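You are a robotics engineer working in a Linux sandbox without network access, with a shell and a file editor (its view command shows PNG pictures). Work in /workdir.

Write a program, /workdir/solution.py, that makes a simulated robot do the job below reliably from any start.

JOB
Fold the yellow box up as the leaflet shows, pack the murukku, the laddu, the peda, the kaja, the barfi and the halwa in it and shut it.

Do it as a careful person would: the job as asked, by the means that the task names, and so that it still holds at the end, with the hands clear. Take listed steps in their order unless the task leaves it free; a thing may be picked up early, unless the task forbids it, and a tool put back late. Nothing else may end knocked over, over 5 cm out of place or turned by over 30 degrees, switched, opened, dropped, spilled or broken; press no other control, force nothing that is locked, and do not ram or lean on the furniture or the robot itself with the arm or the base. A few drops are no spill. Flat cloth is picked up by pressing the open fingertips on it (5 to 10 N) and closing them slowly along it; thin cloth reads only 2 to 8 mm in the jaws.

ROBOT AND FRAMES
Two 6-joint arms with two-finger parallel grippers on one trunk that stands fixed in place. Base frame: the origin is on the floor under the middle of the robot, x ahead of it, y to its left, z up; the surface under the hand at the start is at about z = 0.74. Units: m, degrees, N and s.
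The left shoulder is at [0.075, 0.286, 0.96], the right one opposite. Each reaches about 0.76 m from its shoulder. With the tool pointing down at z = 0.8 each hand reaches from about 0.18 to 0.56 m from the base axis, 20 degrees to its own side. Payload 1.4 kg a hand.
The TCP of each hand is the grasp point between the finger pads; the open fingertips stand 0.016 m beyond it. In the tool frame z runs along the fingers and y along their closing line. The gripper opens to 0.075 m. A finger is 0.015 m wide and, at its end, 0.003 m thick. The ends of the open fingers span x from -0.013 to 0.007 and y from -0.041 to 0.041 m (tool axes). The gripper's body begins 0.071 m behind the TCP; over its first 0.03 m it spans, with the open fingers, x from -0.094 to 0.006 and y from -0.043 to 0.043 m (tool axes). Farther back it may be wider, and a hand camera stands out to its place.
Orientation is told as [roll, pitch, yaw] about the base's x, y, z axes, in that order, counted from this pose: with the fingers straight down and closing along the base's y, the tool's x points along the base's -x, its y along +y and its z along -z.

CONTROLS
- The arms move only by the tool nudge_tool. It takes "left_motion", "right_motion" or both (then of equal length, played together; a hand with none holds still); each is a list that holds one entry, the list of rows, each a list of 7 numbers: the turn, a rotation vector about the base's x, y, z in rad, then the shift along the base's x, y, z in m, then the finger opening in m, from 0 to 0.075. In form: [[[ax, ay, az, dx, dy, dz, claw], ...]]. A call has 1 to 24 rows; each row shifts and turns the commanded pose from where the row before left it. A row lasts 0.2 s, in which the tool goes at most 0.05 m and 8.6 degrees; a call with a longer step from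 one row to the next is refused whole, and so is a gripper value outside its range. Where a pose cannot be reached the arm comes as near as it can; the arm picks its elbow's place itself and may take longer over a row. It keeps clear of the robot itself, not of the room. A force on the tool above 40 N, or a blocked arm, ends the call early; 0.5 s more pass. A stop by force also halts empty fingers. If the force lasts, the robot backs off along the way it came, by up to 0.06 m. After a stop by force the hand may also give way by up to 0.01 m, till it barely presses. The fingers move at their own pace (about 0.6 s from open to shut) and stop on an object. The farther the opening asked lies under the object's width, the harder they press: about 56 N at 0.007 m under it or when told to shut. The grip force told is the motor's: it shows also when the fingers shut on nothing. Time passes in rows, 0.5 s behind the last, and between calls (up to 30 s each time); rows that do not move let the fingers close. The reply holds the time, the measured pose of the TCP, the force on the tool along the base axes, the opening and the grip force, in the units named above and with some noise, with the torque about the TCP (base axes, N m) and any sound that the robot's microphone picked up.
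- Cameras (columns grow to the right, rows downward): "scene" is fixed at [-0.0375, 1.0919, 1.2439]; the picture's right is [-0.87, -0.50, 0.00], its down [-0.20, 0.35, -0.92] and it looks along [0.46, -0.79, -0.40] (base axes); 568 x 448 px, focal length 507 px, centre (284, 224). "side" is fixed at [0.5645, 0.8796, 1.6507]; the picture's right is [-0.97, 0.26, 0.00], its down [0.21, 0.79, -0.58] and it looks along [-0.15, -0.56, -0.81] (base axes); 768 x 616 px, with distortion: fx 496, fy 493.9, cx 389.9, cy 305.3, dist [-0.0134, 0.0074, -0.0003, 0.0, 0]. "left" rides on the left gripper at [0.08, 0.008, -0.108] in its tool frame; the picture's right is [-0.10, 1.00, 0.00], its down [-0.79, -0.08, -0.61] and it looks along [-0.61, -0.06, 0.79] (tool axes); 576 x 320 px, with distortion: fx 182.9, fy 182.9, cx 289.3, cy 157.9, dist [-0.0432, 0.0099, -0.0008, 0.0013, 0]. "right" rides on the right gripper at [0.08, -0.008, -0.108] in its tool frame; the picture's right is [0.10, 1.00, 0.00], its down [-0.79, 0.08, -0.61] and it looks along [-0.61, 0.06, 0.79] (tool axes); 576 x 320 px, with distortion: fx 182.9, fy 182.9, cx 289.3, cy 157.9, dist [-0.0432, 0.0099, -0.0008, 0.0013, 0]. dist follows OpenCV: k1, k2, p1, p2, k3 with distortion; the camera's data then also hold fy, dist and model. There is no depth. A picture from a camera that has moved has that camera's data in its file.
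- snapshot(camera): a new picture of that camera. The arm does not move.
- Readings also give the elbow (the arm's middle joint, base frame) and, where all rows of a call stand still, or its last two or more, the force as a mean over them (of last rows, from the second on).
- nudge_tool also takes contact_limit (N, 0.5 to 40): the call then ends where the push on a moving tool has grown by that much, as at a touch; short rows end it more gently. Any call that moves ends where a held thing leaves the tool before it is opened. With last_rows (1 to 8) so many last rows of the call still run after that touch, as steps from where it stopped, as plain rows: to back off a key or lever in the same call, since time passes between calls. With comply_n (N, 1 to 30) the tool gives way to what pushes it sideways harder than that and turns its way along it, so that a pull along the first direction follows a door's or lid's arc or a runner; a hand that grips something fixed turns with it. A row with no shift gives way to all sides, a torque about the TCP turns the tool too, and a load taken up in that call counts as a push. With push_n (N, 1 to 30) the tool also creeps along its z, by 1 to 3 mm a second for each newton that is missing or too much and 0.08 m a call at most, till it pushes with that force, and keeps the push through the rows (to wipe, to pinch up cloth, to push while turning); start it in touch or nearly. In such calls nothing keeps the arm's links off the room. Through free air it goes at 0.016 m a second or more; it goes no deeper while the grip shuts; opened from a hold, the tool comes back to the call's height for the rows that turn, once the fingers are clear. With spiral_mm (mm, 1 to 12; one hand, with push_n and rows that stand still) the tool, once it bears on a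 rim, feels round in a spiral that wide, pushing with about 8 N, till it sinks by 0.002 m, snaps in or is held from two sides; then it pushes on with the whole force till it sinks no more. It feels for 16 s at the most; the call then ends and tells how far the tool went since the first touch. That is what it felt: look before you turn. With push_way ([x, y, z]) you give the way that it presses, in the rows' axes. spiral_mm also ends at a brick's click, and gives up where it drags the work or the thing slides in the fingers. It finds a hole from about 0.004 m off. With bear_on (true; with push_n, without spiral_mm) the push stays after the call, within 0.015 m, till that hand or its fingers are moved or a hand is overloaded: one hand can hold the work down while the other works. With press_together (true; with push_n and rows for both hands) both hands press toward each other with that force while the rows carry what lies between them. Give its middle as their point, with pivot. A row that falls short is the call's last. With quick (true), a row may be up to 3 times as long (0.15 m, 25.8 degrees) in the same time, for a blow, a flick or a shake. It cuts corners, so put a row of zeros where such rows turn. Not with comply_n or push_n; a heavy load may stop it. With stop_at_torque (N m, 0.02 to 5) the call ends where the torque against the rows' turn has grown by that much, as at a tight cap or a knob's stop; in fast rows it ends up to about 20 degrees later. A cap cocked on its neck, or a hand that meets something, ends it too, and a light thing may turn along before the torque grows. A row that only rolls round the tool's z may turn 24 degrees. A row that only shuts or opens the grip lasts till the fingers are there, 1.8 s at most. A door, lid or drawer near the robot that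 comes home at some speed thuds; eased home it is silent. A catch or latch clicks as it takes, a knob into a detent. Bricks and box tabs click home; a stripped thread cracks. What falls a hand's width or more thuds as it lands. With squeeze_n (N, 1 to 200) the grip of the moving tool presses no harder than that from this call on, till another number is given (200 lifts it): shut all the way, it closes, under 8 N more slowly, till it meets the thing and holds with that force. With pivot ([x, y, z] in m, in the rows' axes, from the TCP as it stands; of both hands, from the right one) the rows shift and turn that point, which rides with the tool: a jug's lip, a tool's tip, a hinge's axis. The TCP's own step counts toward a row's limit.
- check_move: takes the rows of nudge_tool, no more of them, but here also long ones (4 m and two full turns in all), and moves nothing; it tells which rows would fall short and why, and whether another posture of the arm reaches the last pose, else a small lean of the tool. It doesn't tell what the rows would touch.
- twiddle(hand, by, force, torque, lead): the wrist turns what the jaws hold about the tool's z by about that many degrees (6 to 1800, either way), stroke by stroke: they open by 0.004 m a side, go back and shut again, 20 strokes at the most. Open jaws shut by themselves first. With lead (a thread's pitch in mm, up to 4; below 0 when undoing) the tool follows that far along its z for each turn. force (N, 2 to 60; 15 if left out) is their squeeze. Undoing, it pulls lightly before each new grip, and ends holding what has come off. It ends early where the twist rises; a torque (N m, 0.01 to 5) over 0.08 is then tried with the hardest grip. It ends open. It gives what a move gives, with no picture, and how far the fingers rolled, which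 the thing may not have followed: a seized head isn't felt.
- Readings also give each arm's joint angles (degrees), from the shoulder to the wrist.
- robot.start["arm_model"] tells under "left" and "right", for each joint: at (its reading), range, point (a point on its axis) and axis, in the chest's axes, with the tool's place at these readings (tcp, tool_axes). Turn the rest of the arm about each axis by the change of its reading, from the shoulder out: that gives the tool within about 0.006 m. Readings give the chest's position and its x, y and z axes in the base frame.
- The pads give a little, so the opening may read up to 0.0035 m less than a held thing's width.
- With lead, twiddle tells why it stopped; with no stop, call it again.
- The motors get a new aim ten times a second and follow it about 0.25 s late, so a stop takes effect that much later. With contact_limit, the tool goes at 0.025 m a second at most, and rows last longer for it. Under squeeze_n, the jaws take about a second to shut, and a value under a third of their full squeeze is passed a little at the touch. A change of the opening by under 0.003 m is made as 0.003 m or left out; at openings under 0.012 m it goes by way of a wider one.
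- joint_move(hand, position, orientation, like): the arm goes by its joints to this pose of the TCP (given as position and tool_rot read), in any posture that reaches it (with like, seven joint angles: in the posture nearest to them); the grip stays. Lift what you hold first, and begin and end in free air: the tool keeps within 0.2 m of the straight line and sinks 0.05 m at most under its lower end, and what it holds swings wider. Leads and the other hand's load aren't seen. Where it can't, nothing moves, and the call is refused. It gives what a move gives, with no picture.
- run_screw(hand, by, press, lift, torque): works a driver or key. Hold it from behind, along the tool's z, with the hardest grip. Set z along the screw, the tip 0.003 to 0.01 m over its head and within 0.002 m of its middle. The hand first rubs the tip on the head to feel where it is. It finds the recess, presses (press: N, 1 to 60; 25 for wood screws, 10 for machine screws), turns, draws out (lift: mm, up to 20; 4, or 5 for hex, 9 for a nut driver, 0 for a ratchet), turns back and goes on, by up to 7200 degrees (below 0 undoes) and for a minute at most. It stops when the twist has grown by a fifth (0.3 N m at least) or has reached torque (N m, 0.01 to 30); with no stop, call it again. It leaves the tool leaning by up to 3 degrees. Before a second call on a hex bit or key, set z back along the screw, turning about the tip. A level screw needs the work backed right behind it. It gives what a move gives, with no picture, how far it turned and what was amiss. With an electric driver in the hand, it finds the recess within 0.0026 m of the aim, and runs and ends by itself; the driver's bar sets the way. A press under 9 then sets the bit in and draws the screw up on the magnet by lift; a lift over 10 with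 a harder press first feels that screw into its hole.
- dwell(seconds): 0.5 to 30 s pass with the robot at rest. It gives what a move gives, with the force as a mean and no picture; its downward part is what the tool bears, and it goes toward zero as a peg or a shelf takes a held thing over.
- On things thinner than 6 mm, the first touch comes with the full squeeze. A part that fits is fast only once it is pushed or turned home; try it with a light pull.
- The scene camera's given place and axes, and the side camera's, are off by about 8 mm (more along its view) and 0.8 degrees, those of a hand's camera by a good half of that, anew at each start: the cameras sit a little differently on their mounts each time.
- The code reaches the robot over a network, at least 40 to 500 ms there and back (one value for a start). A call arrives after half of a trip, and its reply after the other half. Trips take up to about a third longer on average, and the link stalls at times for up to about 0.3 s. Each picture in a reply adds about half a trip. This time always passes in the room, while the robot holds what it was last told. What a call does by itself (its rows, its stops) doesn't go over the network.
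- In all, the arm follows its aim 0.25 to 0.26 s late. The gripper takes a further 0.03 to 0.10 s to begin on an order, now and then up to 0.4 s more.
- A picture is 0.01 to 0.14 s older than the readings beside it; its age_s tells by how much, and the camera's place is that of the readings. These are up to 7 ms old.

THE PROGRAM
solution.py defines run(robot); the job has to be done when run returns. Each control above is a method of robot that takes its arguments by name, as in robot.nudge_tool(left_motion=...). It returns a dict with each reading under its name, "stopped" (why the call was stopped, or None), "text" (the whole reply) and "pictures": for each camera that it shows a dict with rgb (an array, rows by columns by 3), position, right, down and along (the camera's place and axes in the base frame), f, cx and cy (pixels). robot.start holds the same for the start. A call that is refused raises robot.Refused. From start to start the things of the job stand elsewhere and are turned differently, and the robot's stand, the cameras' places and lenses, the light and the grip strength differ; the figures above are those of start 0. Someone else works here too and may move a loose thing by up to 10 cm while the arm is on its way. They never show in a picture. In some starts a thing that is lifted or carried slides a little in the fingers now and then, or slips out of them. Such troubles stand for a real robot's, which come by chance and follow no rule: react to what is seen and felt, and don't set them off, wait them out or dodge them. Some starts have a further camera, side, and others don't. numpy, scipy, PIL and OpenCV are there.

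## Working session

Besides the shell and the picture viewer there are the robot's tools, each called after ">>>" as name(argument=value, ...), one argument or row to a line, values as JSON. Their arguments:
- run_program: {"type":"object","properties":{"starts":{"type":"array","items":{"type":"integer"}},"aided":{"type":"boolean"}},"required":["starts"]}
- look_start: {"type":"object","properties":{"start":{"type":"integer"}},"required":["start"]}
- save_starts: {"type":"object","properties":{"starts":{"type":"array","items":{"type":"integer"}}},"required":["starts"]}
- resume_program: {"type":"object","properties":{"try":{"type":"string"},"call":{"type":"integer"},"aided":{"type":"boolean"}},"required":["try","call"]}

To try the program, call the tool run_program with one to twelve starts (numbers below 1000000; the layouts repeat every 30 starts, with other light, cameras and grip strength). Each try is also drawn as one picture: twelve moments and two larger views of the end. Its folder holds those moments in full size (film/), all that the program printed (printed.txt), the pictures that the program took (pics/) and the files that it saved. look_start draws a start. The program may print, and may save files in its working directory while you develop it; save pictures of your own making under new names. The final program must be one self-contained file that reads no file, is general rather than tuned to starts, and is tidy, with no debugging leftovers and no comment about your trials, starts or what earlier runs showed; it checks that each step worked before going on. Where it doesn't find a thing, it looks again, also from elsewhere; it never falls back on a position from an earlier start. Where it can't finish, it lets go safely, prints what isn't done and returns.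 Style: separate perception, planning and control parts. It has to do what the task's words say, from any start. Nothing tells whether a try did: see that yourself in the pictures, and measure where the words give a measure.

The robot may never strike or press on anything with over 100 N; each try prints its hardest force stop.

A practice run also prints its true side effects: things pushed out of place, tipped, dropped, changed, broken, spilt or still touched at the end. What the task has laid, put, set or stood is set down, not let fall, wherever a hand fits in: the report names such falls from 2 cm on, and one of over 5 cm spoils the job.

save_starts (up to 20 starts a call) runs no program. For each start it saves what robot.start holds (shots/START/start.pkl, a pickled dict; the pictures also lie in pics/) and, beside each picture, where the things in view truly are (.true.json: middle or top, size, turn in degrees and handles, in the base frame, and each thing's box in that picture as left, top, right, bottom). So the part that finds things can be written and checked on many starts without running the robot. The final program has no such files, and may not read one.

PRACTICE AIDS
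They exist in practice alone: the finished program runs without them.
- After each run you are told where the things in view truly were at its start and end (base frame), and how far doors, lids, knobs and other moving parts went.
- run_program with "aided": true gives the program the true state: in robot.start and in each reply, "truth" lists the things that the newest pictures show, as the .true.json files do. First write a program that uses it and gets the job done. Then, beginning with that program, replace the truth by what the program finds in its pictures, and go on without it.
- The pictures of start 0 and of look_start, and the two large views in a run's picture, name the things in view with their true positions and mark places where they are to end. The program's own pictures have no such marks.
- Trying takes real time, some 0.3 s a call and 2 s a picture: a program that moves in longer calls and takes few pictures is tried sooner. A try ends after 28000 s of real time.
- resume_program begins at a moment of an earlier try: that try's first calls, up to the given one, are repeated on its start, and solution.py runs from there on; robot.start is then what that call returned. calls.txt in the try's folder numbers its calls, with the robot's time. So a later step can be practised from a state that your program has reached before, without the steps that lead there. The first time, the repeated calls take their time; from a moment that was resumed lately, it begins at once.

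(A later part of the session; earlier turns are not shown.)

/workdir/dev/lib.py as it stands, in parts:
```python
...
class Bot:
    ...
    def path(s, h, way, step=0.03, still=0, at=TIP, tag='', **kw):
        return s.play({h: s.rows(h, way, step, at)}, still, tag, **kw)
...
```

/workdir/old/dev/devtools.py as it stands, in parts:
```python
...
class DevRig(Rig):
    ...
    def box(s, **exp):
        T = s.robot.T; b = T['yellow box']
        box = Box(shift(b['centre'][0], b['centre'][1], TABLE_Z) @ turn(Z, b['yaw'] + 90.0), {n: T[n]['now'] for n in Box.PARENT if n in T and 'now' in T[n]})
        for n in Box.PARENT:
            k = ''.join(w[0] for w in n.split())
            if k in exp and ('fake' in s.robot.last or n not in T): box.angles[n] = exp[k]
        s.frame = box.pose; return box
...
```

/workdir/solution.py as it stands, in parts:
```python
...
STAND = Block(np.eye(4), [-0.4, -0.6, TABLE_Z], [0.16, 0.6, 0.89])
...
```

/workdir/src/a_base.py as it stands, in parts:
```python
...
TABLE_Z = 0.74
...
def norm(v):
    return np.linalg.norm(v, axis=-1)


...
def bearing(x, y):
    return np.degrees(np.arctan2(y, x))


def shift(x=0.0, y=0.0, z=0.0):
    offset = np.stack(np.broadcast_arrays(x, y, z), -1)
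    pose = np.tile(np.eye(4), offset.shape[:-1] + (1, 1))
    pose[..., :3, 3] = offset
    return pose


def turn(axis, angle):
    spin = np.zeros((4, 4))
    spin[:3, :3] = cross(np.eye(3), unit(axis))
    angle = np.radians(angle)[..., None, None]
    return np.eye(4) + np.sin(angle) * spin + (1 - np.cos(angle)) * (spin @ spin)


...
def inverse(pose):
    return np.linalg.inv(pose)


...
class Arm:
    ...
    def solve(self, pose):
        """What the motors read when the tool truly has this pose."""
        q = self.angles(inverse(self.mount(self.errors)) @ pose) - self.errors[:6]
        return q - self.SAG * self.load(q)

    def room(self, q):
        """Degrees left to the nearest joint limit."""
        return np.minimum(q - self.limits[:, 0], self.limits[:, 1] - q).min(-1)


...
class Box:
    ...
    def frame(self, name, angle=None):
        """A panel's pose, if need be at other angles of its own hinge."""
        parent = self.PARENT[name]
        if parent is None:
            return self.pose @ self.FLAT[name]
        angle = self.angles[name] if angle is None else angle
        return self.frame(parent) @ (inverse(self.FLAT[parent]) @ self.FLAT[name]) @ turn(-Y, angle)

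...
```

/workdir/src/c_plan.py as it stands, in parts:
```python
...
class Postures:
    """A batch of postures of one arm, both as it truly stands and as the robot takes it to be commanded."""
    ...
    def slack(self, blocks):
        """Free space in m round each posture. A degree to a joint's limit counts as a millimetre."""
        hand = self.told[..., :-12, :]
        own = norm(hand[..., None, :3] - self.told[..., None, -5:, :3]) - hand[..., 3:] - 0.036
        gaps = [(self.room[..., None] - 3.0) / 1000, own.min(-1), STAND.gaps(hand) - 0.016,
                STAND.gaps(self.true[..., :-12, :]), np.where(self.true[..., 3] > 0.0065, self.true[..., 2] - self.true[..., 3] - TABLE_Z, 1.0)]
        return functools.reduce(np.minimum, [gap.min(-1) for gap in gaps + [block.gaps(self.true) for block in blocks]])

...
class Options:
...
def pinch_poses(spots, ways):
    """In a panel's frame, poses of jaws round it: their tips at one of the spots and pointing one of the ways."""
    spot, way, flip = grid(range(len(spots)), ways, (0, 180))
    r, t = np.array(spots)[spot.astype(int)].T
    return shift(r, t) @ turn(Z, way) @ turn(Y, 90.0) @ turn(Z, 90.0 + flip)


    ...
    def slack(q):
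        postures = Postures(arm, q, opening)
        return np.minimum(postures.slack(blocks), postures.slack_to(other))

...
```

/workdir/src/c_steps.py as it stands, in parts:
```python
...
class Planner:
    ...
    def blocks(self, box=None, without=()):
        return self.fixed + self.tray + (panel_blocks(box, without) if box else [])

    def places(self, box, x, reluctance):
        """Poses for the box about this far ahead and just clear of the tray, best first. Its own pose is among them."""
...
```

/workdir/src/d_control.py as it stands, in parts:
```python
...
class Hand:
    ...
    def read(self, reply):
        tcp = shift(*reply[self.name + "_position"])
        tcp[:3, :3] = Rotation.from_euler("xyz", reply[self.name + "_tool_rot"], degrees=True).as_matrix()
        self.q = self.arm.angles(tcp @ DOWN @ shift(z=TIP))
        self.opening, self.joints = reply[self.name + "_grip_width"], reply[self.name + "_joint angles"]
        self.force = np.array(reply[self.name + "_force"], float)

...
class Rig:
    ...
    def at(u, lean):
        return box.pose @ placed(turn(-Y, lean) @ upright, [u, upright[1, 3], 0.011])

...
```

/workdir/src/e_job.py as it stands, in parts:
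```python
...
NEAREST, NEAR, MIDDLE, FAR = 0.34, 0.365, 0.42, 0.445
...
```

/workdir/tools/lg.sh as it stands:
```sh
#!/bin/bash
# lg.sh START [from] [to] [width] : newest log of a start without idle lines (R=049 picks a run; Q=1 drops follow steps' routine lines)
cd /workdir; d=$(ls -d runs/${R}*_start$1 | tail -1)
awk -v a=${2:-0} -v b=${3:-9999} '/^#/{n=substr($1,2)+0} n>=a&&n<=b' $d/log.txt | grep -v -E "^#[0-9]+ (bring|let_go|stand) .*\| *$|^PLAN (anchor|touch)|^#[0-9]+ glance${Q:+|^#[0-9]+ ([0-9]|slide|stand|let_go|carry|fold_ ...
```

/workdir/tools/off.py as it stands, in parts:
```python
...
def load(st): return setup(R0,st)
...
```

```bash
cd /workdir; for s in 31 33 35 37 38 41 51 56; do echo "== $s"; R=076 tools/lg.sh $s 0 2000 200 | awk '/DONE lower the lid/{f=1} f' | grep "push_on\|tuck_in l\|PLAN tuck" | cut -c1-150 | head -12; done 2>/dev/null | head -120
```

```text
== 31
PLAN tuck the flap in l11:0.27 r72:0.87 gap 31
#552 push_on l -60,40,139 e 1,0,-1 F 1,0,2 g36 r 101,0,30 e 1,-4,-2 F 3,4,-1
#553 push_on l -68,40,109 e -2,2,-3 F 1,1,2 g36 r 101,0,30 e 2,-4,-1 F 3,4,-1 | l=67 tf=64
#554 push_on l -60,40,99 e -3,1,-2 F -3,1,3 g36 r 101,0,30 e 2,-3,-1 F 5,2,0 | l=69 tf=84
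#555 push_on l -50,40,94 e -1,1,-1 F -5,1,-0 g36 r 101,0,30 e 2,-3,-1 F 4,0,0 | lw=89 l=70 tf=112
#556 push_on l -52,40,83 e -2,2,0 F -5,1,6 g36 r 101,0,30 e 1,-2,-1 F 4,-1,-1 | 318,186,-1 l=74
#557 push_on l -55,40,73 e 0,2,-2 F -2,1,5 g37 r 101,0,30 e -1,-2,-1 F 1,-1,0 | tf=108
#558 push_on l -58,40,69 e 1,1,-2 F -2,0,2 g37 r 101,0,30 e -1,-1,-1 F -1,-1,0 | 318,186,-2 l=84 tf=95
#559 push_on l -62,40,61 e 2,1,-3 F 0,0,1 g36 r 101,0,30 e 3,2,5 F 0,0,-1 | l=88 tf=92
#560 push_on l -65,40,53 e 6,1,2 F -2,2,12 g36 r 101,0,30 e 3,2,5 F -1,-1,0 | l=90 tf=91
#561 tuck_in l -65,40,113 e 0,-1,-1 F -1,0,-1 g42 r 113,0,90 e -3,3,1 F -1,0,-1 | 317,186,-1 tf=90
== 33
PLAN tuck the flap in l11:0.48 r21:0.91 gap 35
#502 push_on l -60,40,139 e -2,1,0 F 2,1,0 g36 r 99,0,30 e 0,-2,1 F 4,3,0
#503 push_on l -68,40,109 e -5,3,1 F 1,1,2 g36 r 99,0,30 e -1,-2,1 F 3,2,-1
#504 push_on l -60,40,99 e 0,0,5 F -2,0,2 g36 r 99,0,30 e -4,-3,-2 F 4,2,0 | tf=86
#505 push_on l -50,40,94 e -2,-1,4 F -5,1,1 g36 r 99,0,30 e -3,-3,-2 F 5,0,1 | tf=114
#506 push_on l -52,40,83 e 2,0,5 F -3,1,4 g36 r 99,0,30 e -5,-2,-1 F 4,0,0 | l=71 tf=118
#507 push_on l -55,40,73 e 3,0,5 F -3,0,5 g36 r 99,0,30 e -7,-2,-1 F 2,1,0 | l=75 tf=116
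#508 push_on l -58,40,69 e 3,0,2 F -1,-1,2 g37 r 99,0,30 e -6,-1,-1 F 0,0,-1 | l=82 tf=106
#510 STOP push_on stopped in row 4 (left hand): the held thing left the tool; the commanded pose is now the measured one | l=87 tf=92
#511 push_on l -62,40,61 e 1,0,-1 F -2,0,2 g36 r 99,0,30 e -1,0,-2 F -3,-3,0
#512 push_on l -65,40,53 e 3,1,2 F -1,1,7 g36 r 99,0,30 e -1,0,-1 F -3,-2,0 | tf=91
#513 tuck_in l -65,40,113 e -1,1,0 F 1,0,-1 g42 r 111,0,90 e -1,2,2 F -1,0,-1 | 310,153,-6 l=90 tf=90
== 35
PLAN tuck the flap in r9:0.78 l4:0.91 gap 23
#489 tuck_in l 100,0,30 e 1,0,0 F 3,-1,-1
#490 push_on l 100,0,30 e 1,0,0 F 2,0,-1 r -60,-40,139 e 2,0,-2 F -1,-1,1 g36
#491 push_on l 100,0,30 e 1,0,1 F 2,1,-2 r -68,-40,109 e 1,-2,-1 F 0,0,2 g36 | tf=66
#492 push_on l 100,0,30 e -4,1,-1 F 3,0,0 r -60,-40,99 e 2,-2,2 F -3,0,4 g36 | tf=94
#493 push_on l 100,0,30 e -5,0,-2 F 4,1,2 r -50,-40,94 e 1,-1,2 F -5,-3,1 g36 | tf=121
#494 push_on l 100,0,30 e -6,0,-1 F 1,2,0 r -52,-40,83 e 5,-1,-1 F -1,-1,4 g34 | 321,91,-2 l=73 tf=128
#495 push_on l 100,0,30 e -5,-1,-1 F 1,2,0 r -55,-40,74 e 7,-1,0 F -1,-1,4 g36 | l=78 tf=127
#496 push_on l 100,0,30 e 2,-1,-1 F -1,1,-1 r -58,-40,69 e 12,1,9 F -4,-3,7 g39 | 324,91,-2 bw=86 lbe=89 l=81 rbe=89 tf=116
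#497 push_on l 100,0,30 e 3,0,0 F 1,1,-1 r -62,-40,61 e 15,0,19 F -4,-2,11 g40 | 325,91,-2 tf=111
#498 push_on l 100,0,30 e 3,0,0 F 1,0,-1 r -65,-40,53 e 16,0,19 F -5,-4,11 g41 | bw=87 l=84 tf=106
#499 tuck_in l 112,0,90 e -3,0,0 F 0,-1,-1 r -65,-40,113 e 3,0,-1 F 0,0,-2 g42 | bw=89 iw=97 lbe=90 l=92 rbe=90 tf=89 wt=82
== 37
PLAN tuck the flap in r15:0.45 l4:0.91 gap 23
#544 tuck_in l 100,0,30 e -2,-2,-2 F 2,0,-1
#545 push_on l 100,0,30 e -2,-2,-1 F 1,1,-1 r -60,-42,139 e 0,4,3 F 2,0,1 g36
#546 push_on l 100,0,30 e -2,-2,-1 F 2,0,-2 r -68,-42,109 e -1,2,-2 F 0,-1,1 g36
#547 push_on l 100,0,30 e -6,-2,-1 F 3,1,0 r -60,-42,99 e -1,3,5 F -3,-1,3 g36 | tf=69
#548 push_on l 100,0,30 e -6,-2,-2 F 5,1,2 r -50,-42,94 e -5,3,6 F -6,-4,3 g36 | tf=98
#549 push_on l 100,0,30 e -6,-2,-2 F 4,0,1 r -52,-42,83 e -4,2,-3 F -1,-1,3 g36 | tf=96
#550 push_on l 100,0,30 e -6,-2,-1 F 1,1,1 r -55,-42,73 e -2,2,0 F -3,0,4 g36
#551 push_on l 100,0,30 e -3,-3,-1 F 0,0,-1 r -58,-41,69 e 1,2,-1 F -2,-2,3 g36 | bw=87 tf=91
#552 push_on l 100,0,30 e -1,-2,-1 F 0,0,-1 r -62,-40,61 e 3,2,-4 F -1,-2,2 g36 | bw=88 tf=88
#553 push_on l 100,0,30 e -1,-2,-1 F 0,1,0 r -65,-40,53 e 5,1,3 F -1,-3,6 g36 | tf=87
#554 tuck_in l 112,0,90 e 0,-3,-2 F 0,0,-2 r -65,-40,113 e 0,3,-1 F 1,0,-2 g42 | 316,143,-4 l=93
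== 38
PLAN tuck the flap in l8:0.78 r15:0.98 gap 25
#470 push_on l -60,40,139 e 0,3,-1 F 0,0,0 g36 r 100,0,30 e 4,-1,-4 F 3,2,-1
#471 push_on l -68,40,109 e -2,4,-3 F -1,0,2 g36 r 100,0,30 e 4,-1,-4 F 4,2,-0
#472 push_on l -60,40,99 e 1,2,1 F -2,0,2 g36 r 100,0,30 e -4,0,-4 F 4,1,0 | 325,18,0 tf=81
#473 push_on l -50,40,94 e 1,3,3 F -6,2,2 g36 r 100,0,30 e -4,0,-4 F 4,-1,0 | 326,19,-1 tf=112
#474 push_on l -52,40,83 e 1,4,0 F -3,1,5 g36 r 100,0,30 e -4,0,-4 F 5,1,1 | l=73 tf=108
#475 push_on l -55,40,74 e 2,3,0 F -2,-1,4 g36 r 100,0,30 e -4,1,-4 F 2,0,0 | tf=104
#476 push_on l -58,40,69 e 4,2,-1 F -1,3,2 g36 r 100,0,30 e -1,1,-3 F -1,0,0 | bw=88 tf=92
#477 push_on l -62,40,61 e 5,2,-3 F 0,2,2 g36 r 100,0,30 e 5,2,-1 F 1,0,-2 | tf=90
#478 push_on l -65,40,53 e 8,2,3 F 0,2,8 g36 r 100,0,30 e 5,2,-1 F -1,1,-1 | bw=89 tf=89
#479 tuck_in l -65,40,113 e 5,3,0 F -1,0,-1 g42 r 112,0,90 e 4,3,0 F 0,0,-1 | 323,19,0 l=91 wt=80
== 41
PLAN tuck the flap in l7:0.69 r20:0.91 gap 26
#528 push_on l -60,0,139 e 2,0,0 F 0,0,1 g36 r 100,0,30 e 1,-1,-3 F 3,2,-1
#529 push_on l -68,0,109 e 0,1,-1 F 1,0,2 g36 r 100,0,30 e 1,-1,-3 F 3,2,-2
#530 push_on l -60,0,99 e -1,-1,2 F -4,-1,3 g36 r 100,0,30 e -3,0,-3 F 4,1,0 | tf=86
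#531 push_on l -50,0,94 e -3,0,1 F -6,2,2 g36 r 100,0,30 e -3,1,-3 F 4,0,1 | l=72 tf=113
#532 push_on l -52,0,83 e -3,2,-2 F -3,1,6 g36 r 100,0,30 e -4,2,-2 F 3,0,0 | l=74 tf=110
#533 push_on l -55,0,74 e -1,0,-1 F -2,0,5 g36 r 100,0,30 e -4,2,-3 F 1,-1,0 | bw=89 l=80 tf=107
#534 push_on l -58,0,69 e 1,-1,-2 F -2,1,3 g37 r 100,0,30 e -2,2,-2 F 0,0,0 | bw=87 lbe=90 l=86 rbe=89 tf=93
#535 push_on l -62,0,61 e 2,-1,-5 F -1,1,2 g36 r 100,0,30 e 1,3,0 F -1,0,-1 | bw=88 l=92 rbe=90 tf=88
#536 push_on l -65,0,53 e 4,-1,0 F -1,1,7 g36 r 100,0,30 e 2,4,0 F 0,-1,-2
#537 tuck_in l -65,0,113 e 4,0,1 F 1,0,-1 g42 r 112,0,90 e -4,4,-2 F -1,0,-1 | 320,96,-2 l=93 tf=87
== 51
PLAN tuck the flap in r9:0.78 l4:0.91 gap 24
#541 tuck_in l 100,0,30 e 0,0,-2 F 2,0,-1
#542 push_on l 100,0,30 e 0,0,-2 F 2,-1,0 r -60,-40,139 e 3,-2,0 F 1,1,1 g36
#543 push_on l 100,0,30 e 0,0,-2 F 3,0,-1 r -68,-40,109 e 2,-3,-2 F 0,0,1 g36
#544 push_on l 100,0,30 e -4,0,-2 F 3,1,0 r -60,-40,99 e 1,-2,2 F -2,-1,3 g36 | 322,56,-4 tf=85
#545 push_on l 100,0,30 e -4,-1,-3 F 5,1,1 r -50,-40,94 e 1,-2,4 F -5,-2,2 g36 | tf=113
#546 push_on l 100,0,30 e -4,-1,-2 F 3,0,1 r -52,-40,83 e 2,-4,4 F -4,0,6 g36 | 321,56,-4 l=72 tf=110
#547 push_on l 100,0,30 e -3,-1,-2 F 1,0,-1 r -55,-40,74 e 2,-4,-1 F -2,0,4 g37 | bw=89 tf=104
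#549 STOP push_on stopped in row 4 (right hand): the held thing left the tool; the commanded pose is now the measured one | bw=87 tf=91
#550 push_on l 100,0,30 e -1,-1,0 F 1,0,-2 r -58,-40,69 e 3,-2,-2 F -2,-3,4 g36
#551 push_on l 100,0,30 e 1,-1,1 F 2,0,-1 r -62,-40,61 e 4,-2,-6 F -1,-2,2 g36 | bw=88 l=92 tf=88
#552 push_on l 100,0,30 e 1,-1,1 F 0,1,-2 r -65,-40,53 e 6,-1,1 F 1,-3,6 g36 | tf=87
== 56
PLAN tuck the flap in l1:0.70 r20:0.86 gap 36
#467 push_on l -60,2,139 e 1,-1,2 F 0,-1,1 g36 r 100,0,30 e 1,-1,-4 F 3,2,-2
#468 push_on l -68,2,109 e -2,0,-1 F 1,0,1 g36 r 100,0,30 e 1,-1,-4 F 3,1,-2
#469 push_on l -60,2,99 e -1,-2,3 F -4,-1,4 g36 r 100,0,30 e -3,-1,-5 F 4,0,-1 | 327,43,-7 tf=87
#470 push_on l -50,2,94 e -7,-2,1 F -8,1,4 g36 r 100,0,30 e -2,0,-5 F 6,0,0 | l=73 tf=109
#471 push_on l -52,2,83 e -5,-1,-2 F -4,0,4 g36 r 100,0,30 e -3,1,-4 F 4,1,-1 | l=76 tf=107
#472 push_on l -55,2,73 e -4,-2,-1 F -4,-1,5 g37 r 100,0,30 e -3,1,-4 F 3,0,0 | bw=89 l=81 tf=104
#473 push_on l -58,1,69 e -1,-2,-2 F -2,1,3 g36 r 100,0,30 e -2,1,-4 F -1,0,-2 | bw=87 l=87 rbe=89 tf=91
#474 push_on l -62,0,61 e 1,-1,-3 F -1,1,3 g36 r 100,0,30 e 3,3,-1 F -1,0,-2 | bw=88 l=92 rbe=90 tf=88
#475 push_on l -65,0,53 e 3,0,2 F -1,2,6 g36 r 100,0,30 e 4,3,0 F 0,0,-0 | l=93 tf=87
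#476 tuck_in l -65,0,113 e 0,-1,-1 F -1,1,-2 g42 r 112,0,90 e -2,3,-1 F -1,0,-2 | 324,43,-7
```

```bash
cd /workdir && sed -n 106,111p src/c_steps.py; sed -n 134,156p src/c_steps.py; cat tools/lg.sh; for d in runs/07[0-6]_start*; do python3 - $d <<'P'
import sys,re
t=open(sys.argv[1]+'/printed.txt').read().splitlines()
out=[]
l=None
for x in t:
    m=re.findall(r'(?:^| )l=(-?\d+)(?:\(([-+]\d+)\))?',x)
    if m: l=m[-1]
    if 'DONE lower the lid' in x: out.append(l)
if out: print(sys.argv[1][5:],out,end='; ')
P
done
```

```text
def lid_course(box, totals):
    """How the back wall and the lid share these angles when they are first lifted."""
    lid = np.interp(totals, (30.0, 101.0, 140.0), (7.0, 10.0, 49.0))
    return box.folded({"back wall": totals - lid, "lid": lid})


def wing_stroke(box, side, first, last):
    """Shut fingers press a wing in and go down with the lid, their lean changing from the first to the last.

    They tow the box a little, which pulls the back wall upright. Gives the stroke and the box as it goes.
    """
    wing, inward = ("left" if side > 0 else "right") + " wing", -side * box.pose[:3, 1]
    totals = np.linspace(box.angles["back wall"] + box.angles["lid"], 160.0, 16)[[0, 0, 0, *range(16)]]
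    shares = [(totals[0], box.angles["lid"])] + [key for key in ((95.0, 33.0), (131.0, 41.0), (181.0, 90.0)) if key[0] > totals[0] + 10.0]
    lid = np.interp(totals, *zip(*shares))
    course = box.folded({"back wall": totals - lid, "lid": lid, "left wing": 100.0, "right wing": 100.0})
    drive = (-np.outer(np.interp(totals, (57.0, 95.0, 131.0), (0.0, 1.2, 1.4)), Z)
             - np.outer(np.interp(totals, (57.0, 85.0, 131.0), (0.0, 0.35, 0.1)), box.pose[:3, 0]))
    share = np.r_[0.0, 0.0, 0.5, np.ones(16)]
    axes = box.pose @ leaning(first + (last - first) * np.interp(totals, (57.0, 130.0), (0.0, 1.0)),
                              -side * np.interp(totals, (50.0, 85.0, 130.0), (8.0, 17.0, 22.0)))
    flap = course.frame(wing, box.angles[wing] * (1.0 - share) + 100.0 * share)
    gap = np.interp(totals, (98.0, 124.0), (0.004, -0.0005)) + np.r_[0.018, np.zeros(18)]
    tow = np.interp(totals, (85.0, 150.0), (0.0, 0.014))
    points = (apply(flap, [0.043, -side * 0.105, -CARD / 2]) - np.outer(gap, inward) - np.outer(tow - tow[0], box.pose[:3, 0])
              - 0.019 * np.where(share[:, None] > 0.0, flap[:, :3, 0], course.frame("lid")[:, :3, 2]))
    return Stroke(placed(axes, points), share[:, None] * inward, drive, 0.0 * share), course


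#!/bin/bash
# lg.sh START [from] [to] [width] : newest log of a start without idle lines (R=049 picks a run; Q=1 drops follow steps' routine lines)
cd /workdir; d=$(ls -d runs/${R}*_start$1 | tail -1)
awk -v a=${2:-0} -v b=${3:-9999} '/^#/{n=substr($1,2)+0} n>=a&&n<=b' $d/log.txt | grep -v -E "^#[0-9]+ (bring|let_go|stand) .*\| *$|^PLAN (anchor|touch)|^#[0-9]+ glance${Q:+|^#[0-9]+ ([0-9]|slide|stand|let_go|carry|fold_ear|bring|raise_side|pick|put|bite|tip_over)}" | sed 's/ | *$//; s/-0,/0,/g' | cut -c1-${4:-150}
```

```bash
cd /workdir; for d in runs/06[5-9]_start* runs/07[0-6]_start*; do python3 - $d <<'P'
import sys,re,os
if not os.path.exists(sys.argv[1]+'/log.txt'): sys.exit()
t=open(sys.argv[1]+'/log.txt').read().splitlines()
out=[]
l=None;e=None
for x in t:
    m=re.findall(r'(?:^| )l=(-?\d+)(?:\(([-+]\d+)\))?',x)
    if m: l=m[-1]
    if re.match(r'#\d+ 18 s',x): e=re.findall(r' e (\S+)',x)
    if 'DONE lower the lid' in x: out.append((l,e))
if out: print(sys.argv[1][5:],out)
P
done
```

```text
066_start11 [(('63', '+1'), ['3,0,-2', '1,0,1'])]
066_start13 [(('68', '+1'), ['3,0,0', '4,0,1'])]
066_start15 [(('88', ''), ['11,-6,22', '7,-3,9'])]
066_start3 [(('57', '+1'), ['-1,-5,1', '-2,-2,-2'])]
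066_start4 [(('89', ''), ['-1,-6,1', '1,12,6'])]
066_start5 [(('67', '+1'), ['1,-1,0', '1,-1,1'])]
066_start7 [(('65', '+1'), ['2,-2,1', '0,-3,0'])]
067_start10 [(('71', '-4'), ['-5,-2,-1', '-5,-5,0'])]
067_start12 [(('61', '-5'), ['-8,1,-2', '4,2,3'])]
067_start14 [(('71', '+1'), ['-6,1,0', '-5,-3,2'])]
067_start15 [(('58', '+0'), ['-3,1,0', '-5,-1,1'])]
067_start16 [(('71', '+1'), ['-1,0,0', '0,-2,1'])]
067_start17 [(('59', '+1'), ['-4,-1,1', '-4,-2,0'])]
070_start19 [(('71', '+1'), ['1,0,-1', '3,-6,-2'])]
070_start22 [(('70', '+1'), ['3,1,-1', '3,-5,-3'])]
070_start23 [(('69', '+1'), ['2,2,0', '2,-1,1'])]
070_start25 [(('69', '+1'), ['0,1,-1', '2,-3,-2'])]
070_start27 [(('71', '+1'), ['3,2,-1', '1,-4,-2'])]
070_start28 [(('63', '+1'), ['5,0,2', '-5,-6,-2'])]
070_start29 [(('71', '+1'), ['3,0,-2', '4,-6,-1'])]
070_start4 [(('69', '+1'), ['4,1,1', '1,-5,-3'])]
076_start31 [(('68', '+1'), ['1,-2,1', '1,-6,-3'])]
076_start33 [(('69', '+1'), ['-1,0,1', '-3,-6,0'])]
076_start35 [(('69', '+1'), ['-5,2,-1', '2,-2,-1'])]
076_start37 [(('73', '+1'), ['2,2,0', '-1,-6,-3'])]
076_start38 [(('71', '+1'), ['-2,3,-1', '6,-1,0'])]
076_start40 [(('59', '-4'), ['4,-3,2', '-7,-7,-1'])]
076_start41 [(('71', '+1'), ['4,2,-1', '0,-5,-2'])]
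076_start50 [(('73', '+1'), ['5,1,-1', '3,-8,-4'])]
076_start51 [(('70', '+1'), ['2,0,0', '1,-5,0'])]
076_start56 [(('72', '+1'), ['3,3,-1', '3,-5,-1'])]
```

```bash
cd /workdir && sed -n 80,172p src/c_plan.py; cat tools/off.py; ls runs/076_start50/*.pkl | tr '\n' ' ' | sed 's#runs/076_start50/##g' | cut -c1-1500
```

```text
class Postures:
    """A batch of postures of one arm, both as it truly stands and as the robot takes it to be commanded."""

    def __init__(self, arm, q, opening=0.0, force=np.zeros(3)):
        command = q + arm.give(q, force)
        self.true = arm_balls(arm, q + arm.errors[:6] + arm.SAG * arm.load(q), opening, arm.mount(arm.errors))
        self.told = arm_balls(arm, command, opening)
        self.room = np.minimum(np.minimum(arm.room(q), arm.room(command)), np.minimum(q[..., 2] - 24.0, q[..., 1] + 60.0))

    def slack(self, blocks):
        """Free space in m round each posture. A degree to a joint's limit counts as a millimetre."""
        hand = self.told[..., :-12, :]
        own = norm(hand[..., None, :3] - self.told[..., None, -5:, :3]) - hand[..., 3:] - 0.036
        gaps = [(self.room[..., None] - 3.0) / 1000, own.min(-1), STAND.gaps(hand) - 0.016,
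                STAND.gaps(self.true[..., :-12, :]), np.where(self.true[..., 3] > 0.0065, self.true[..., 2] - self.true[..., 3] - TABLE_Z, 1.0)]
        return functools.reduce(np.minimum, [gap.min(-1) for gap in gaps + [block.gaps(self.true) for block in blocks]])

    def slack_to(self, other):
        return np.minimum(ball_gaps(self.true, other.true), ball_gaps(self.told, other.told) - 0.005).min(-1)

    def __getitem__(self, which):
        part = copy.copy(self)
        part.true, part.told, part.room = self.true[which], self.told[which], self.room[which]
        return part


def leaning(ahead=0.0, left=0.0, yaw=0.0):
    """Tool axes with the fingers pointing down, and ahead and to the left by these angles."""
    return turn(X, left) @ turn(-Y, ahead) @ turn(Z, yaw) @ DOWN


def tilted(pose, angle):
    """The box's pose when it is tilted back over the foot of its front wall."""
    return pose @ shift(-0.088) @ turn(-Y, angle) @ shift(0.088)


def merit(slack, enough=0.015):
    return np.where(slack > 0.0, np.sqrt(np.clip(slack / enough, 0.0, 1.0)), -np.inf)


def finger_corners(height):
    """The corners of the shut fingers at some height above the point between their tips."""
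    x, y = grid((-1.0, 1.0), (-1.0, 1.0))
    height = np.asarray(height)[..., None] + 0.0 * x
    return np.stack([0.006 * x - 0.65 * height * (x < 0.0), y * (0.004 + 0.2 * height), -height], -1)


def bulge(axes, way, height=0.0):
    """How far the shut fingers stand out that way from the point between their tips, at some height above it."""
    return ((np.asarray(way)[..., None, :] @ axes[..., :3, :3]) * finger_corners(height)).sum(-1).max(-1)[..., None]


class Options:
    """Ways in which a hand could do one thing: paths of poses, rated by the free space round them."""

    def __init__(self, hand, paths, costs, blocks, opening=0.0, force=np.zeros(3), keep=150):
        count = paths.shape[1]
        some = np.arange(count) if count < 20 else np.linspace(0, count - 1, 9).round().astype(int)
        q = hand.arm.solve(paths[:, some])
        reached = np.flatnonzero(hand.arm.room(q).min(1) > 3.0)
        postures = Postures(hand.arm, q[reached], np.broadcast_to(opening, count)[some], np.broadcast_to(force, (count, 3))[some])
        scores = merit(postures.slack(blocks).min(1)) - costs[reached] - hand.variety * DICE.random(len(reached))
        order = np.argsort(-scores)[:min(keep, np.isfinite(scores).sum())]
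        self.hand, self.numbers, self.scores, self.postures = hand, reached[order], scores[order], postures[order]
        self.paths = paths[self.numbers]
        if os.environ.get('OPT'): print(hand.name, 'paths', len(paths), np.isfinite(costs).sum(), 'reached', len(reached), np.isfinite(costs[reached]).sum(), 'free', len(order), (postures.slack(blocks)[postures.slack(blocks).min(1).argmax()] * 1000).round() if len(reached) else q[hand.arm.room(q).min(1).argmax()][[0, -1]], file=sys.stdout)  # DEV


def best_one(choices, task):
    """The path that rates best among these options, under its hand."""
    best = max(choices, key=lambda options: options.scores.max(initial=-np.inf))
    if not len(best.scores):
        raise Failure("no hand has room to " + task)
    note(task, best.hand.name[0], best.numbers[0], round(best.scores[0], 2))  # DEV
    return {best.hand: best.paths[0]}


def best_pair(choices, task):
    """Of pairs of options for the two hands, the two paths that go best together, each under its hand."""
    best, top = None, -np.inf
    for first, second in choices:
        for k, score in enumerate(first.scores[:25] if len(second.scores) else ()):
            if score + second.scores[0] + 1.0 <= top:
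                break
            crossed = np.maximum(first.hand.side * (second.paths[:, 0, 1, 3] - first.paths[k, 0, 1, 3]), 0.0)
            totals = score + second.scores + merit(second.postures.slack_to(first.postures[k]).min(1), 0.025) - 10.0 * crossed
            if totals.max() > top:
                best, top = ((first, k), (second, totals.argmax())), totals.max()
    if best is None:
        raise Failure("the hands have no room to " + task)
    note(task, *[f'{o.hand.name[0]}{o.numbers[k]}:{o.scores[k]:.2f}' for o, k in best], f'gap {best[0][0].postures[best[0][1]].slack_to(best[1][0].postures[best[1][1]]).min() * 1000:.0f}')  # DEV
    return {options.hand: options.paths[k] for options, k in best}

exec(open('/workdir/tools/src.py').read()); exec(open('/workdir/dev/devtools.py').read())
os.chdir('/tmp')
class R0: start={}; Refused=Exception
def load(st): return setup(R0,st)
def views_of(raw):
    out=[]
    for p,arm,way,op,balls in raw:
        p=dict(p); p['rgb']=cv2.imdecode(p['rgb'],1); out.append(View(p,blank(Arm,arm),way,op,balls))
    return out
glance0035.pkl glance0084.pkl glance0097.pkl glance0148.pkl glance0162.pkl glance0183.pkl glance0204.pkl glance0219.pkl glance0241.pkl glance0261.pkl glance0271.pkl glance0281.pkl glance0291.pkl glance0305.pkl glance0323.pkl glance0330.pkl glance0344.pkl glance0353.pkl glance0363.pkl glance0371.pkl glance0381.pkl glance0415.pkl glance0436.pkl glance0446.pkl glance0458.pkl glance0468.pkl glance0478.pkl glance0488.pkl glance0515.pkl glance0523.pkl glance0532.pkl glance0541.pkl glance0549.pkl glance0557.pkl glance0570.pkl glance0580.pkl glance0598.pkl glance0608.pkl glance0619.pkl glance0639.pkl glance0659.pkl glance0679.pkl glance0689.pkl glance0709.pkl glance0729.pkl glance0739.pkl glance0760.pkl look0080.pkl look0093.pkl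 look0144.pkl look0159.pkl look0178.pkl look0200.pkl look0215.pkl look0237.pkl look0257.pkl look0267.pkl look0277.pkl look0287.pkl look0297.pkl look0303.pkl look0312.pkl look0319.pkl look0328.pkl look0340.pkl look0350.pkl look0359.pkl look0368.pkl look0377.pkl look0412.pkl look0432.pkl look0442.pkl look0454.pkl look0464.pkl look0474.pkl look0484.pkl look0498.pkl look0563.pkl look0576.pkl look0594.pkl look0604.pkl look0614.pkl look0635.pkl look0655.pkl look0675.pkl look0685.pkl look0705.pkl look0725.pkl look0735.pkl look0755.pkl look0775.pkl state144.pkl state159.pkl state178.pkl state200.pkl state215.pkl state237.pkl state257.pkl state267.pkl state277.pkl state287.pkl state297.pkl state303.pkl state31.pkl state312.pkl state319.pkl state328.pkl state340.pkl sta
```

```bash
cd /workdir && R=076 tools/lg.sh 50 255 400 200 | grep  "PLAN tip\|tip_over\|LOOK\|Trying\|STOP\|DONE" | cut -c1-170 | head -60; grep -h "PLAN tip" runs/07[06]_*/log.txt | tr '\n' ' ' | sed 's/PLAN tip the box//g'
```

```text
#257 LOOK 323/386 357,253,0 e 0,-1,0 ls=79(-1) lbe=82(-2)
#257 DONE fold the left back ear t=465 real=526 cpu=46
PLAN tip the box r 2 -0.19
#267 LOOK 392/416 456,240,-3 e 0,0,0 ls=91(-1) rs=91(-0)
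PLAN tip the box r 2 -0.27
#277 LOOK 385/410 460,244,-1 e 0,0,1 ls=91(-1) rs=91(-0)
PLAN tip the box r 1 0.12
#287 LOOK 393/411 446,230,7 e 0,-1,0 ls=91(-1) rs=92(-0)
PLAN tip the box r 1 0.12
#297 LOOK 388/406 448,230,9 e 1,0,0 ls=91(-1) rs=92(+0)
#303 LOOK 374/386 448,231,9 e 0,0,0 
PLAN tip the box r 1 -0.03
#307 tip_over r -100,-67,11 e -8,-21,-10 F -7,-3,11 | 465,259,7 rbe=88
#308 tip_over r -83,-95,70 e 0,-3,0 F 2,3,-1 g34 | 473,263,8 lfe=85
#312 LOOK 404/429 472,264,8 e 0,-1,0 fw=-0(-0) ls=91(-1) lfe=85(-0) rs=91(-1) rfe=83(+1)
#319 LOOK 358/374 471,264,8 e -1,0,0 
PLAN tip the box r 2 -1.12
#328 LOOK 372/386 449,250,0 e 0,-1,0 ls=91(-1) rs=91(-0)
PLAN tip the box r 2 -0.63
#332 STOP tip_over stopped in row 16 (right hand): the force on the tool passed its limit at 40 N (the readings are from after the stop); the commanded pose is now the me
#340 LOOK 388/415 470,299,-9 e 0,0,1 fw=-1(-1) ls=90(-1) lfe=85(-0) rs=91(-0) rfe=83(+1)
PLAN tip the box r 0 -0.37
#350 LOOK 382/411 443,257,11 e -1,-1,1 ls=91(-1) rs=91(-1)
PLAN tip the box r 0 0.07
#355 tip_over r -101,-53,10 e 2,-3,0 F -1,-2,8 g2 | 416,246,11 t49 fw=49 lfe=86 ls=89 rfe=85 rs=88
#356 tip_over r -85,-82,70 e -5,0,-7 F 2,2,-0 g34 | 444,261,12 fw=21 lfe=85 rfe=82 rs=86
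#359 LOOK 376/405 443,262,12 e 0,-1,0 fw=20(-1) ls=88(-1) lfe=85(+0) rs=85(-1) rfe=81(-1)
#368 LOOK 395/410 442,260,11 e 0,0,0 ls=90(-1) rs=90(-0)
#377 LOOK 357/374 448,249,-2 e -1,0,0 ls=90(-1) rs=90(-0)
 l 26 -0.53  l 20 -0.25  l 26 -0.22  l 11 0.39  l 8 0.43  l 23 -0.29  r 9 -0.31  r 10 -0.26  l 18 -0.07  l 19 -0.26  l 16 0.01  l 19 -0.06  l 13 0.64  l 0 0.75  l 23 -0.28  l 15 0.06  l 2 0.85  l 0 0.86  r 3 0.36  l 18 -0.01  r 4 0.15  l 21 -0.03  l 24 0.15  l 10 0.41  l 1 0.31  l 0 0.42  r 0 0.29  r 1 -0.1  r 5 -0.0  r 4 0.28  r 4 -0.1  r 7 -0.2  r 4 0.54  r 4 0.42  l 19 -0.29  l 22 0.21  l 13 0.23  l 8 0.47  l 23 -0.1  l 22 -0.64  l 0 0.4  l 14 0.13  r 2 -0.19  r 2 -0.27  r 1 0.12  r 1 0.12  r 1 -0.03  r 2 -1.12  r 2 -0.63  r 0 -0.37  r 0 0.07  l 15 -0.07  l 13 0.23  l 12 0.81  l 1 0.63 
```

```bash
cd /workdir && cat > /tmp/t1.py <<'P'
exec(open('/workdir/tools/off.py').read())
import time
job,rig=load('076_start50/state287.pkl')
P=job.planner; box=job.box
print(box.angles, job.tray[:3,3], [ (np.round(b.pose[:3,3],2) if hasattr(b,'pose') else vars(b).keys()) for b in P.fixed])
def parts(po,blocks):
    hand = po.told[..., :-12, :]
    own = norm(hand[..., None, :3] - po.told[..., None, -5:, :3]) - hand[..., 3:] - 0.036
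    gaps = [(po.room[..., None] - 3.0) / 1000, own.min(-1), STAND.gaps(hand) - 0.016, STAND.gaps(po.true[..., :-12, :]), np.where(po.true[..., 3] > 0.0065, po.true[..., 2] - po.true[..., 3] - TABLE_Z, 1.0)]
    return [g.min(-1) for g in gaps+[np.min([b.gaps(po.true) for b in blocks],0)]]
for pose in [box.pose]+P.places(box,FAR,0)[:4]:
    b=box.at(pose); print('POSE',np.round(pose[:2,3],3),round(bearing(*pose[:2,0])))
    hinge=b.frame('front wall',0.0); moves = hinge @ turn(Y, np.linspace(0.0, 50.0, 11)) @ inverse(hinge)
    pinches = np.concatenate([b.frame(hand.name + " front ear") @ pinch_poses([(r, -hand.side * 0.017) for r in (0.03, 0.044)], hand.side * 90 + np.arange(-45, 46, 15)) for hand in P.hands])
    for hand in P.hands:
        paths=np.concatenate([pinches[:,None]@shift(z=np.array([-0.06])),moves@pinches[:,None]],1)
        q=hand.arm.solve(paths); room=hand.arm.room(q).min(1)
        for k in np.argsort(-room)[:5]:
            po=Postures(hand.arm,q[k],0.0,-6*Z); p0=Postures(hand.arm,q[k,:2],0.034)
            print(' ',hand.name,k,'room',round(room[k]),[int(1000*g.min()) for g in parts(po,P.blocks())],'free',int(1000*p0.slack(P.blocks(b)).min()),q[k,1].round(),q[k,-1].round())
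P
python3 /tmp/t1.py 2>&1 | cut -c1-200; R=076 tools/lg.sh 50 304 334 260 | grep -v "^PLAN move" | cut -c1-260 | grep -v "^#31[0-9]\|^#32[0-8]"
```

```text
{'floor': 0.0, 'front wall': 0.0, 'wall top': 0.0, 'inner wall': 0.0, 'back wall': 0.0, 'lid': 0.0, 'tuck flap': 0.0, 'left side': 90.61490537803108, 'left front ear': 86.05241948158401, 'left back ea
POSE [0.4 0.2] 7
  left 10 room 30 [27, 128, 21, 37, 0, 72] free 0 [ 26.  42. 112.  43. 117. -58.] [ 40.  42. 143. -14. 148. -38.]
  left 24 room 30 [26, 131, 23, 38, 0, 61] free 0 [ 28.  43. 110.  45. 116. -55.] [ 42.  43. 139.  -8. 148. -34.]
  left 1 room 28 [24, 130, 25, 38, -5, 107] free -5 [-26.  47. 114.  40.  50.  59.] [-34.  44. 147. -27.  31.  47.]
  left 34 room 28 [24, 158, -8, 9, 29, 53] free 1 [ 30.  36. 107.  36.  89. -44.] [ 51.  33. 147. -34. 129. -36.]
  left 50 room 26 [22, 157, 15, 31, 27, 34] free -2 [ 33.  45.  96.  50.  99. -40.] [ 51.  37. 133.  -6. 137. -23.]
  right 27 room 47 [21, 234, -1, 21, 4, 45] free -5 [ 58.  70.  49.  19.  66. -23.] [ 70.  64.  89. -40. 102. -49.]
  right 55 room 46 [43, 211, 21, 45, 23, -7] free -5 [ 49.  57.  73.  21.  55. -45.] [ 63.  50. 114. -42.  92. -61.]
  right 41 room 45 [41, 207, 24, 48, 25, -5] free -5 [ 48.  56.  76.  21.  54. -47.] [ 62.  49. 117. -43.  91. -62.]
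  right 39 room 40 [30, 228, -3, 19, 28, 30] free 6 [ 52.  62.  57.  42.  68. -48.] [ 67.  50. 108. -28. 109. -57.]
  right 53 room 39 [25, 231, -5, 16, 26, 29] free 12 [ 53.  65.  53.  44.  68. -47.] [ 68.  51. 104. -26. 109. -56.]
POSE [0.4 0.2] 0
  left 36 room 30 [26, 145, -3, 12, 29, 52] free -7 [ 33.  41. 103.  46. 100. -47.] [ 50.  33. 144. -21. 134. -34.]
  left 50 room 28 [24, 141, -5, 10, 27, 61] free -2 [ 31.  39. 106.  44. 100. -49.] [ 49.  33. 147. -25. 134. -36.]
  left 3 room 25 [22, 132, 19, 35, 13, 83] free -6 [-24.  42. 111.  43.  65.  58.] [-37.  38. 150. -28.  39.  46.]
  left 17 room 23 [19, 133, 18, 34, 12, 84] free -7 [-22.  41. 113.  41.  64.  61.] [-34.  38. 152. -35.  40.  50.]
  left 15 room 22 [19, 136, 31, 47, -6, 81] free -5 [-27.  52. 104.  51.  53.  50.] [-36.  46. 134.  -1.  30.  30.]
  right 55 room 53 [45, 226, 0, 22, 23, 1] free 1 [ 53.  58.  73.  15.  60. -34.] [ 68.  53. 105. -35. 102. -54.]
  right 41 room 51 [47, 221, 0, 24, 25, -5] free -5 [ 52.  56.  76.  14.  60. -36.] [ 67.  52. 109. -37. 101. -55.]
  right 39 room 43 [25, 240, -21, 0, 28, 36] free 6 [ 55.  65.  52.  41.  71. -38.] [ 71.  54.  96. -17. 117. -49.]
  right 53 room 41 [18, 243, -22, 0, 26, 41] free 12 [ 56.  68.  46.  44.  71. -37.] [ 72.  57.  91. -15. 117. -48.]
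  right 27 room 29 [4, 255, -12, 10, 4, 73] free -5 [ 60.  79.  31.  25.  72. -16.] [ 73.  70.  74. -29. 110. -45.]
POSE [0.4 0.2] 7
  left 10 room 30 [27, 128, 21, 37, 0, 72] free 0 [ 26.  42. 112.  43. 117. -58.] [ 40.  42. 143. -14. 148. -38.]
  left 24 room 30 [26, 131, 23, 38, 0, 61] free 0 [ 28.  43. 110.  45. 116. -55.] [ 42.  43. 139.  -8. 148. -34.]
  left 1 room 28 [24, 130, 25, 38, -5, 107] free -5 [-26.  47. 114.  40.  50.  59.] [-34.  44. 147. -27.  31.  47.]
  left 34 room 28 [24, 158, -8, 9, 29, 53] free 1 [ 30.  36. 107.  36.  89. -44.] [ 51.  33. 147. -34. 129. -36.]
  left 50 room 26 [22, 157, 15, 31, 27, 34] free -2 [ 33.  45.  96.  50.  99. -40.] [ 51.  37. 133.  -6. 137. -23.]
  right 27 room 47 [21, 234, -1, 21, 4, 45] free -5 [ 58.  70.  49.  19.  66. -23.] [ 70.  64.  89. -40. 102. -49.]
  right 55 room 46 [43, 211, 21, 45, 23, -7] free -5 [ 49.  57.  73.  21.  55. -45.] [ 63.  50. 114. -42.  92. -61.]
  right 41 room 45 [41, 207, 24, 48, 25, -5] free -5 [ 48.  56.  76.  21.  54. -47.] [ 62.  49. 117. -43.  91. -62.]
  right 39 room 40 [30, 228, -3, 19, 28, 30] free 6 [ 52.  62.  57.  42.  68. -48.] [ 67.  50. 108. -28. 109. -57.]
  right 53 room 39 [25, 231, -5, 16, 26, 29] free 12 [ 53.  65.  53.  44.  68. -47.] [ 68.  51. 104. -26. 109. -56.]
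POSE [0.4 0.3] 0
  left 3 room 29 [25, 133, 20, 35, 13, 85] free -6 [-28.  44. 107.  46.  66.  54.] [-41.  38. 145. -18.  38.  39.]
  left 17 room 27 [24, 132, 19, 34, 12, 85] free -7 [-26.  42. 110.  44.  65.  57.] [-38.  38. 148. -24.  39.  43.]
  left 36 room 26 [22, 139, -4, 12, 29, 70] free -7 [ 30.  39. 107.  44. 100. -50.] [ 47.  32. 149. -28. 133. -38.]
  left 12 room 23 [20, 137, 32, 45, -20, 80] free -11 [ 23.  47. 117.  36. 133. -64.] [ 31.  50. 144. -30. 155. -51.]
  left 50 room 23 [19, 138, -5, 10, 27, 81] free -2 [ 28.  37. 110.  42. 101. -52.] [ 45.  33. 152. -33. 132. -41.]
  right 55 room 56 [36, 236, 0, 22, 23, 22] free 5 [ 54.  62.  64.  19.  61. -33.] [ 69.  56.  98. -31. 103. -54.]
  right 41 room 55 [41, 231, 0, 24, 25, 9] free -5 [ 53.  60.  68.  17.  61. -34.] [ 68.  54. 102. -33. 102. -54.]
  right 39 room 35 [9, 245, -21, 0, 28, 47] free 6 [ 57.  73.  37.  48.  71. -36.] [ 72.  58.  88. -12. 117. -48.]
  right 53 room 17 [-8, 244, -22, 0, 26, 56] free -8 [ 58.  81.  19.  57.  72. -35.] [ 73.  60.  83.  -9. 118. -48.]
  right 9 room 11 [-14, 176, -47, -23, 33, 92] free -14 [ 65.  85.  13.  67.  85. -18.] [ 78.  92.  13.  39. 133. -27.]
POSE [0.4 0.2] 0
  left 36 room 29 [25, 134, -18, -2, 29, 59] free -7 [ 34.  39. 106.  45. 100. -46.] [ 53.  33. 146. -19. 135. -30.]
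  left 50 room 26 [22, 130, -19, -4, 27, 67] free -2 [ 33.  37. 109.  43. 100. -47.] [ 51.  32. 149. -24. 135. -32.]
  left 15 room 24 [20, 125, 16, 32, -6, 97] free -5 [-28.  51. 108.  50.  54.  49.] [-38.  45. 136.   1.  30.  26.]
  left 3 room 23 [20, 121, 4, 20, 13, 99] free -6 [-25.  40. 115.  41.  65.  57.] [-39.  37. 152. -27.  39.  42.]
  left 26 room 22 [19, 126, 15, 29, -21, 39] free -9 [ 31.  48. 114.  43. 130. -55.] [ 40.  50. 136.  -2. 156. -29.]
  right 55 room 52 [49, 224, -14, 7, 23, 2] free 2 [ 54.  56.  77.  12.  61. -33.] [ 70.  53. 106. -36. 103. -53.]
  right 41 room 50 [46, 218, -13, 9, 25, -4] free -5 [ 53.  54.  81.  11.  60. -34.] [ 69.  51. 110. -38. 103. -54.]
  right 39 room 46 [31, 238, -35, -13, 28, 36] free 6 [ 57.  62.  58.  37.  71. -36.] [ 73.  54.  97. -17. 118. -48.]
  right 53 room 44 [24, 242, -36, -15, 26, 42] free 12 [ 58.  65.  52.  40.  72. -35.] [ 74.  56.  93. -15. 118. -47.]
  right 27 room 38 [13, 253, -27, -4, 4, 74] free -5 [ 61.  75.  40.  20.  73. -15.] [ 74.  69.  75. -30. 112. -44.]
#307 tip_over r -100,-67,11 e -8,-21,-10 F -7,-3,11 | 465,259,7 rbe=88
#308 tip_over r -83,-95,70 e 0,-3,0 F 2,3,-1 g34 | 473,263,8 lfe=85
PLAN tip the box r 2 -1.12
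PLAN tip the box r 2 -0.63
#332 STOP tip_over stopped in row 16 (right hand): the force on the tool passed its limit at 40 N (the readings are from after the stop); the commanded pose is now the measured one | 471,297,-9
#332 FAIL stopped in row 16 (right hand): the force on the tool passed its limit at 40 N (the readings are from after the stop); t
#333 retreat l -157,128,211 e -1,0,0 F 0,0,1 r -89,-69,3 e -1,0,-1 F 0,1,1
#334 retreat r -83,-108,48 e -5,-2,-7 F 2,3,-1
```

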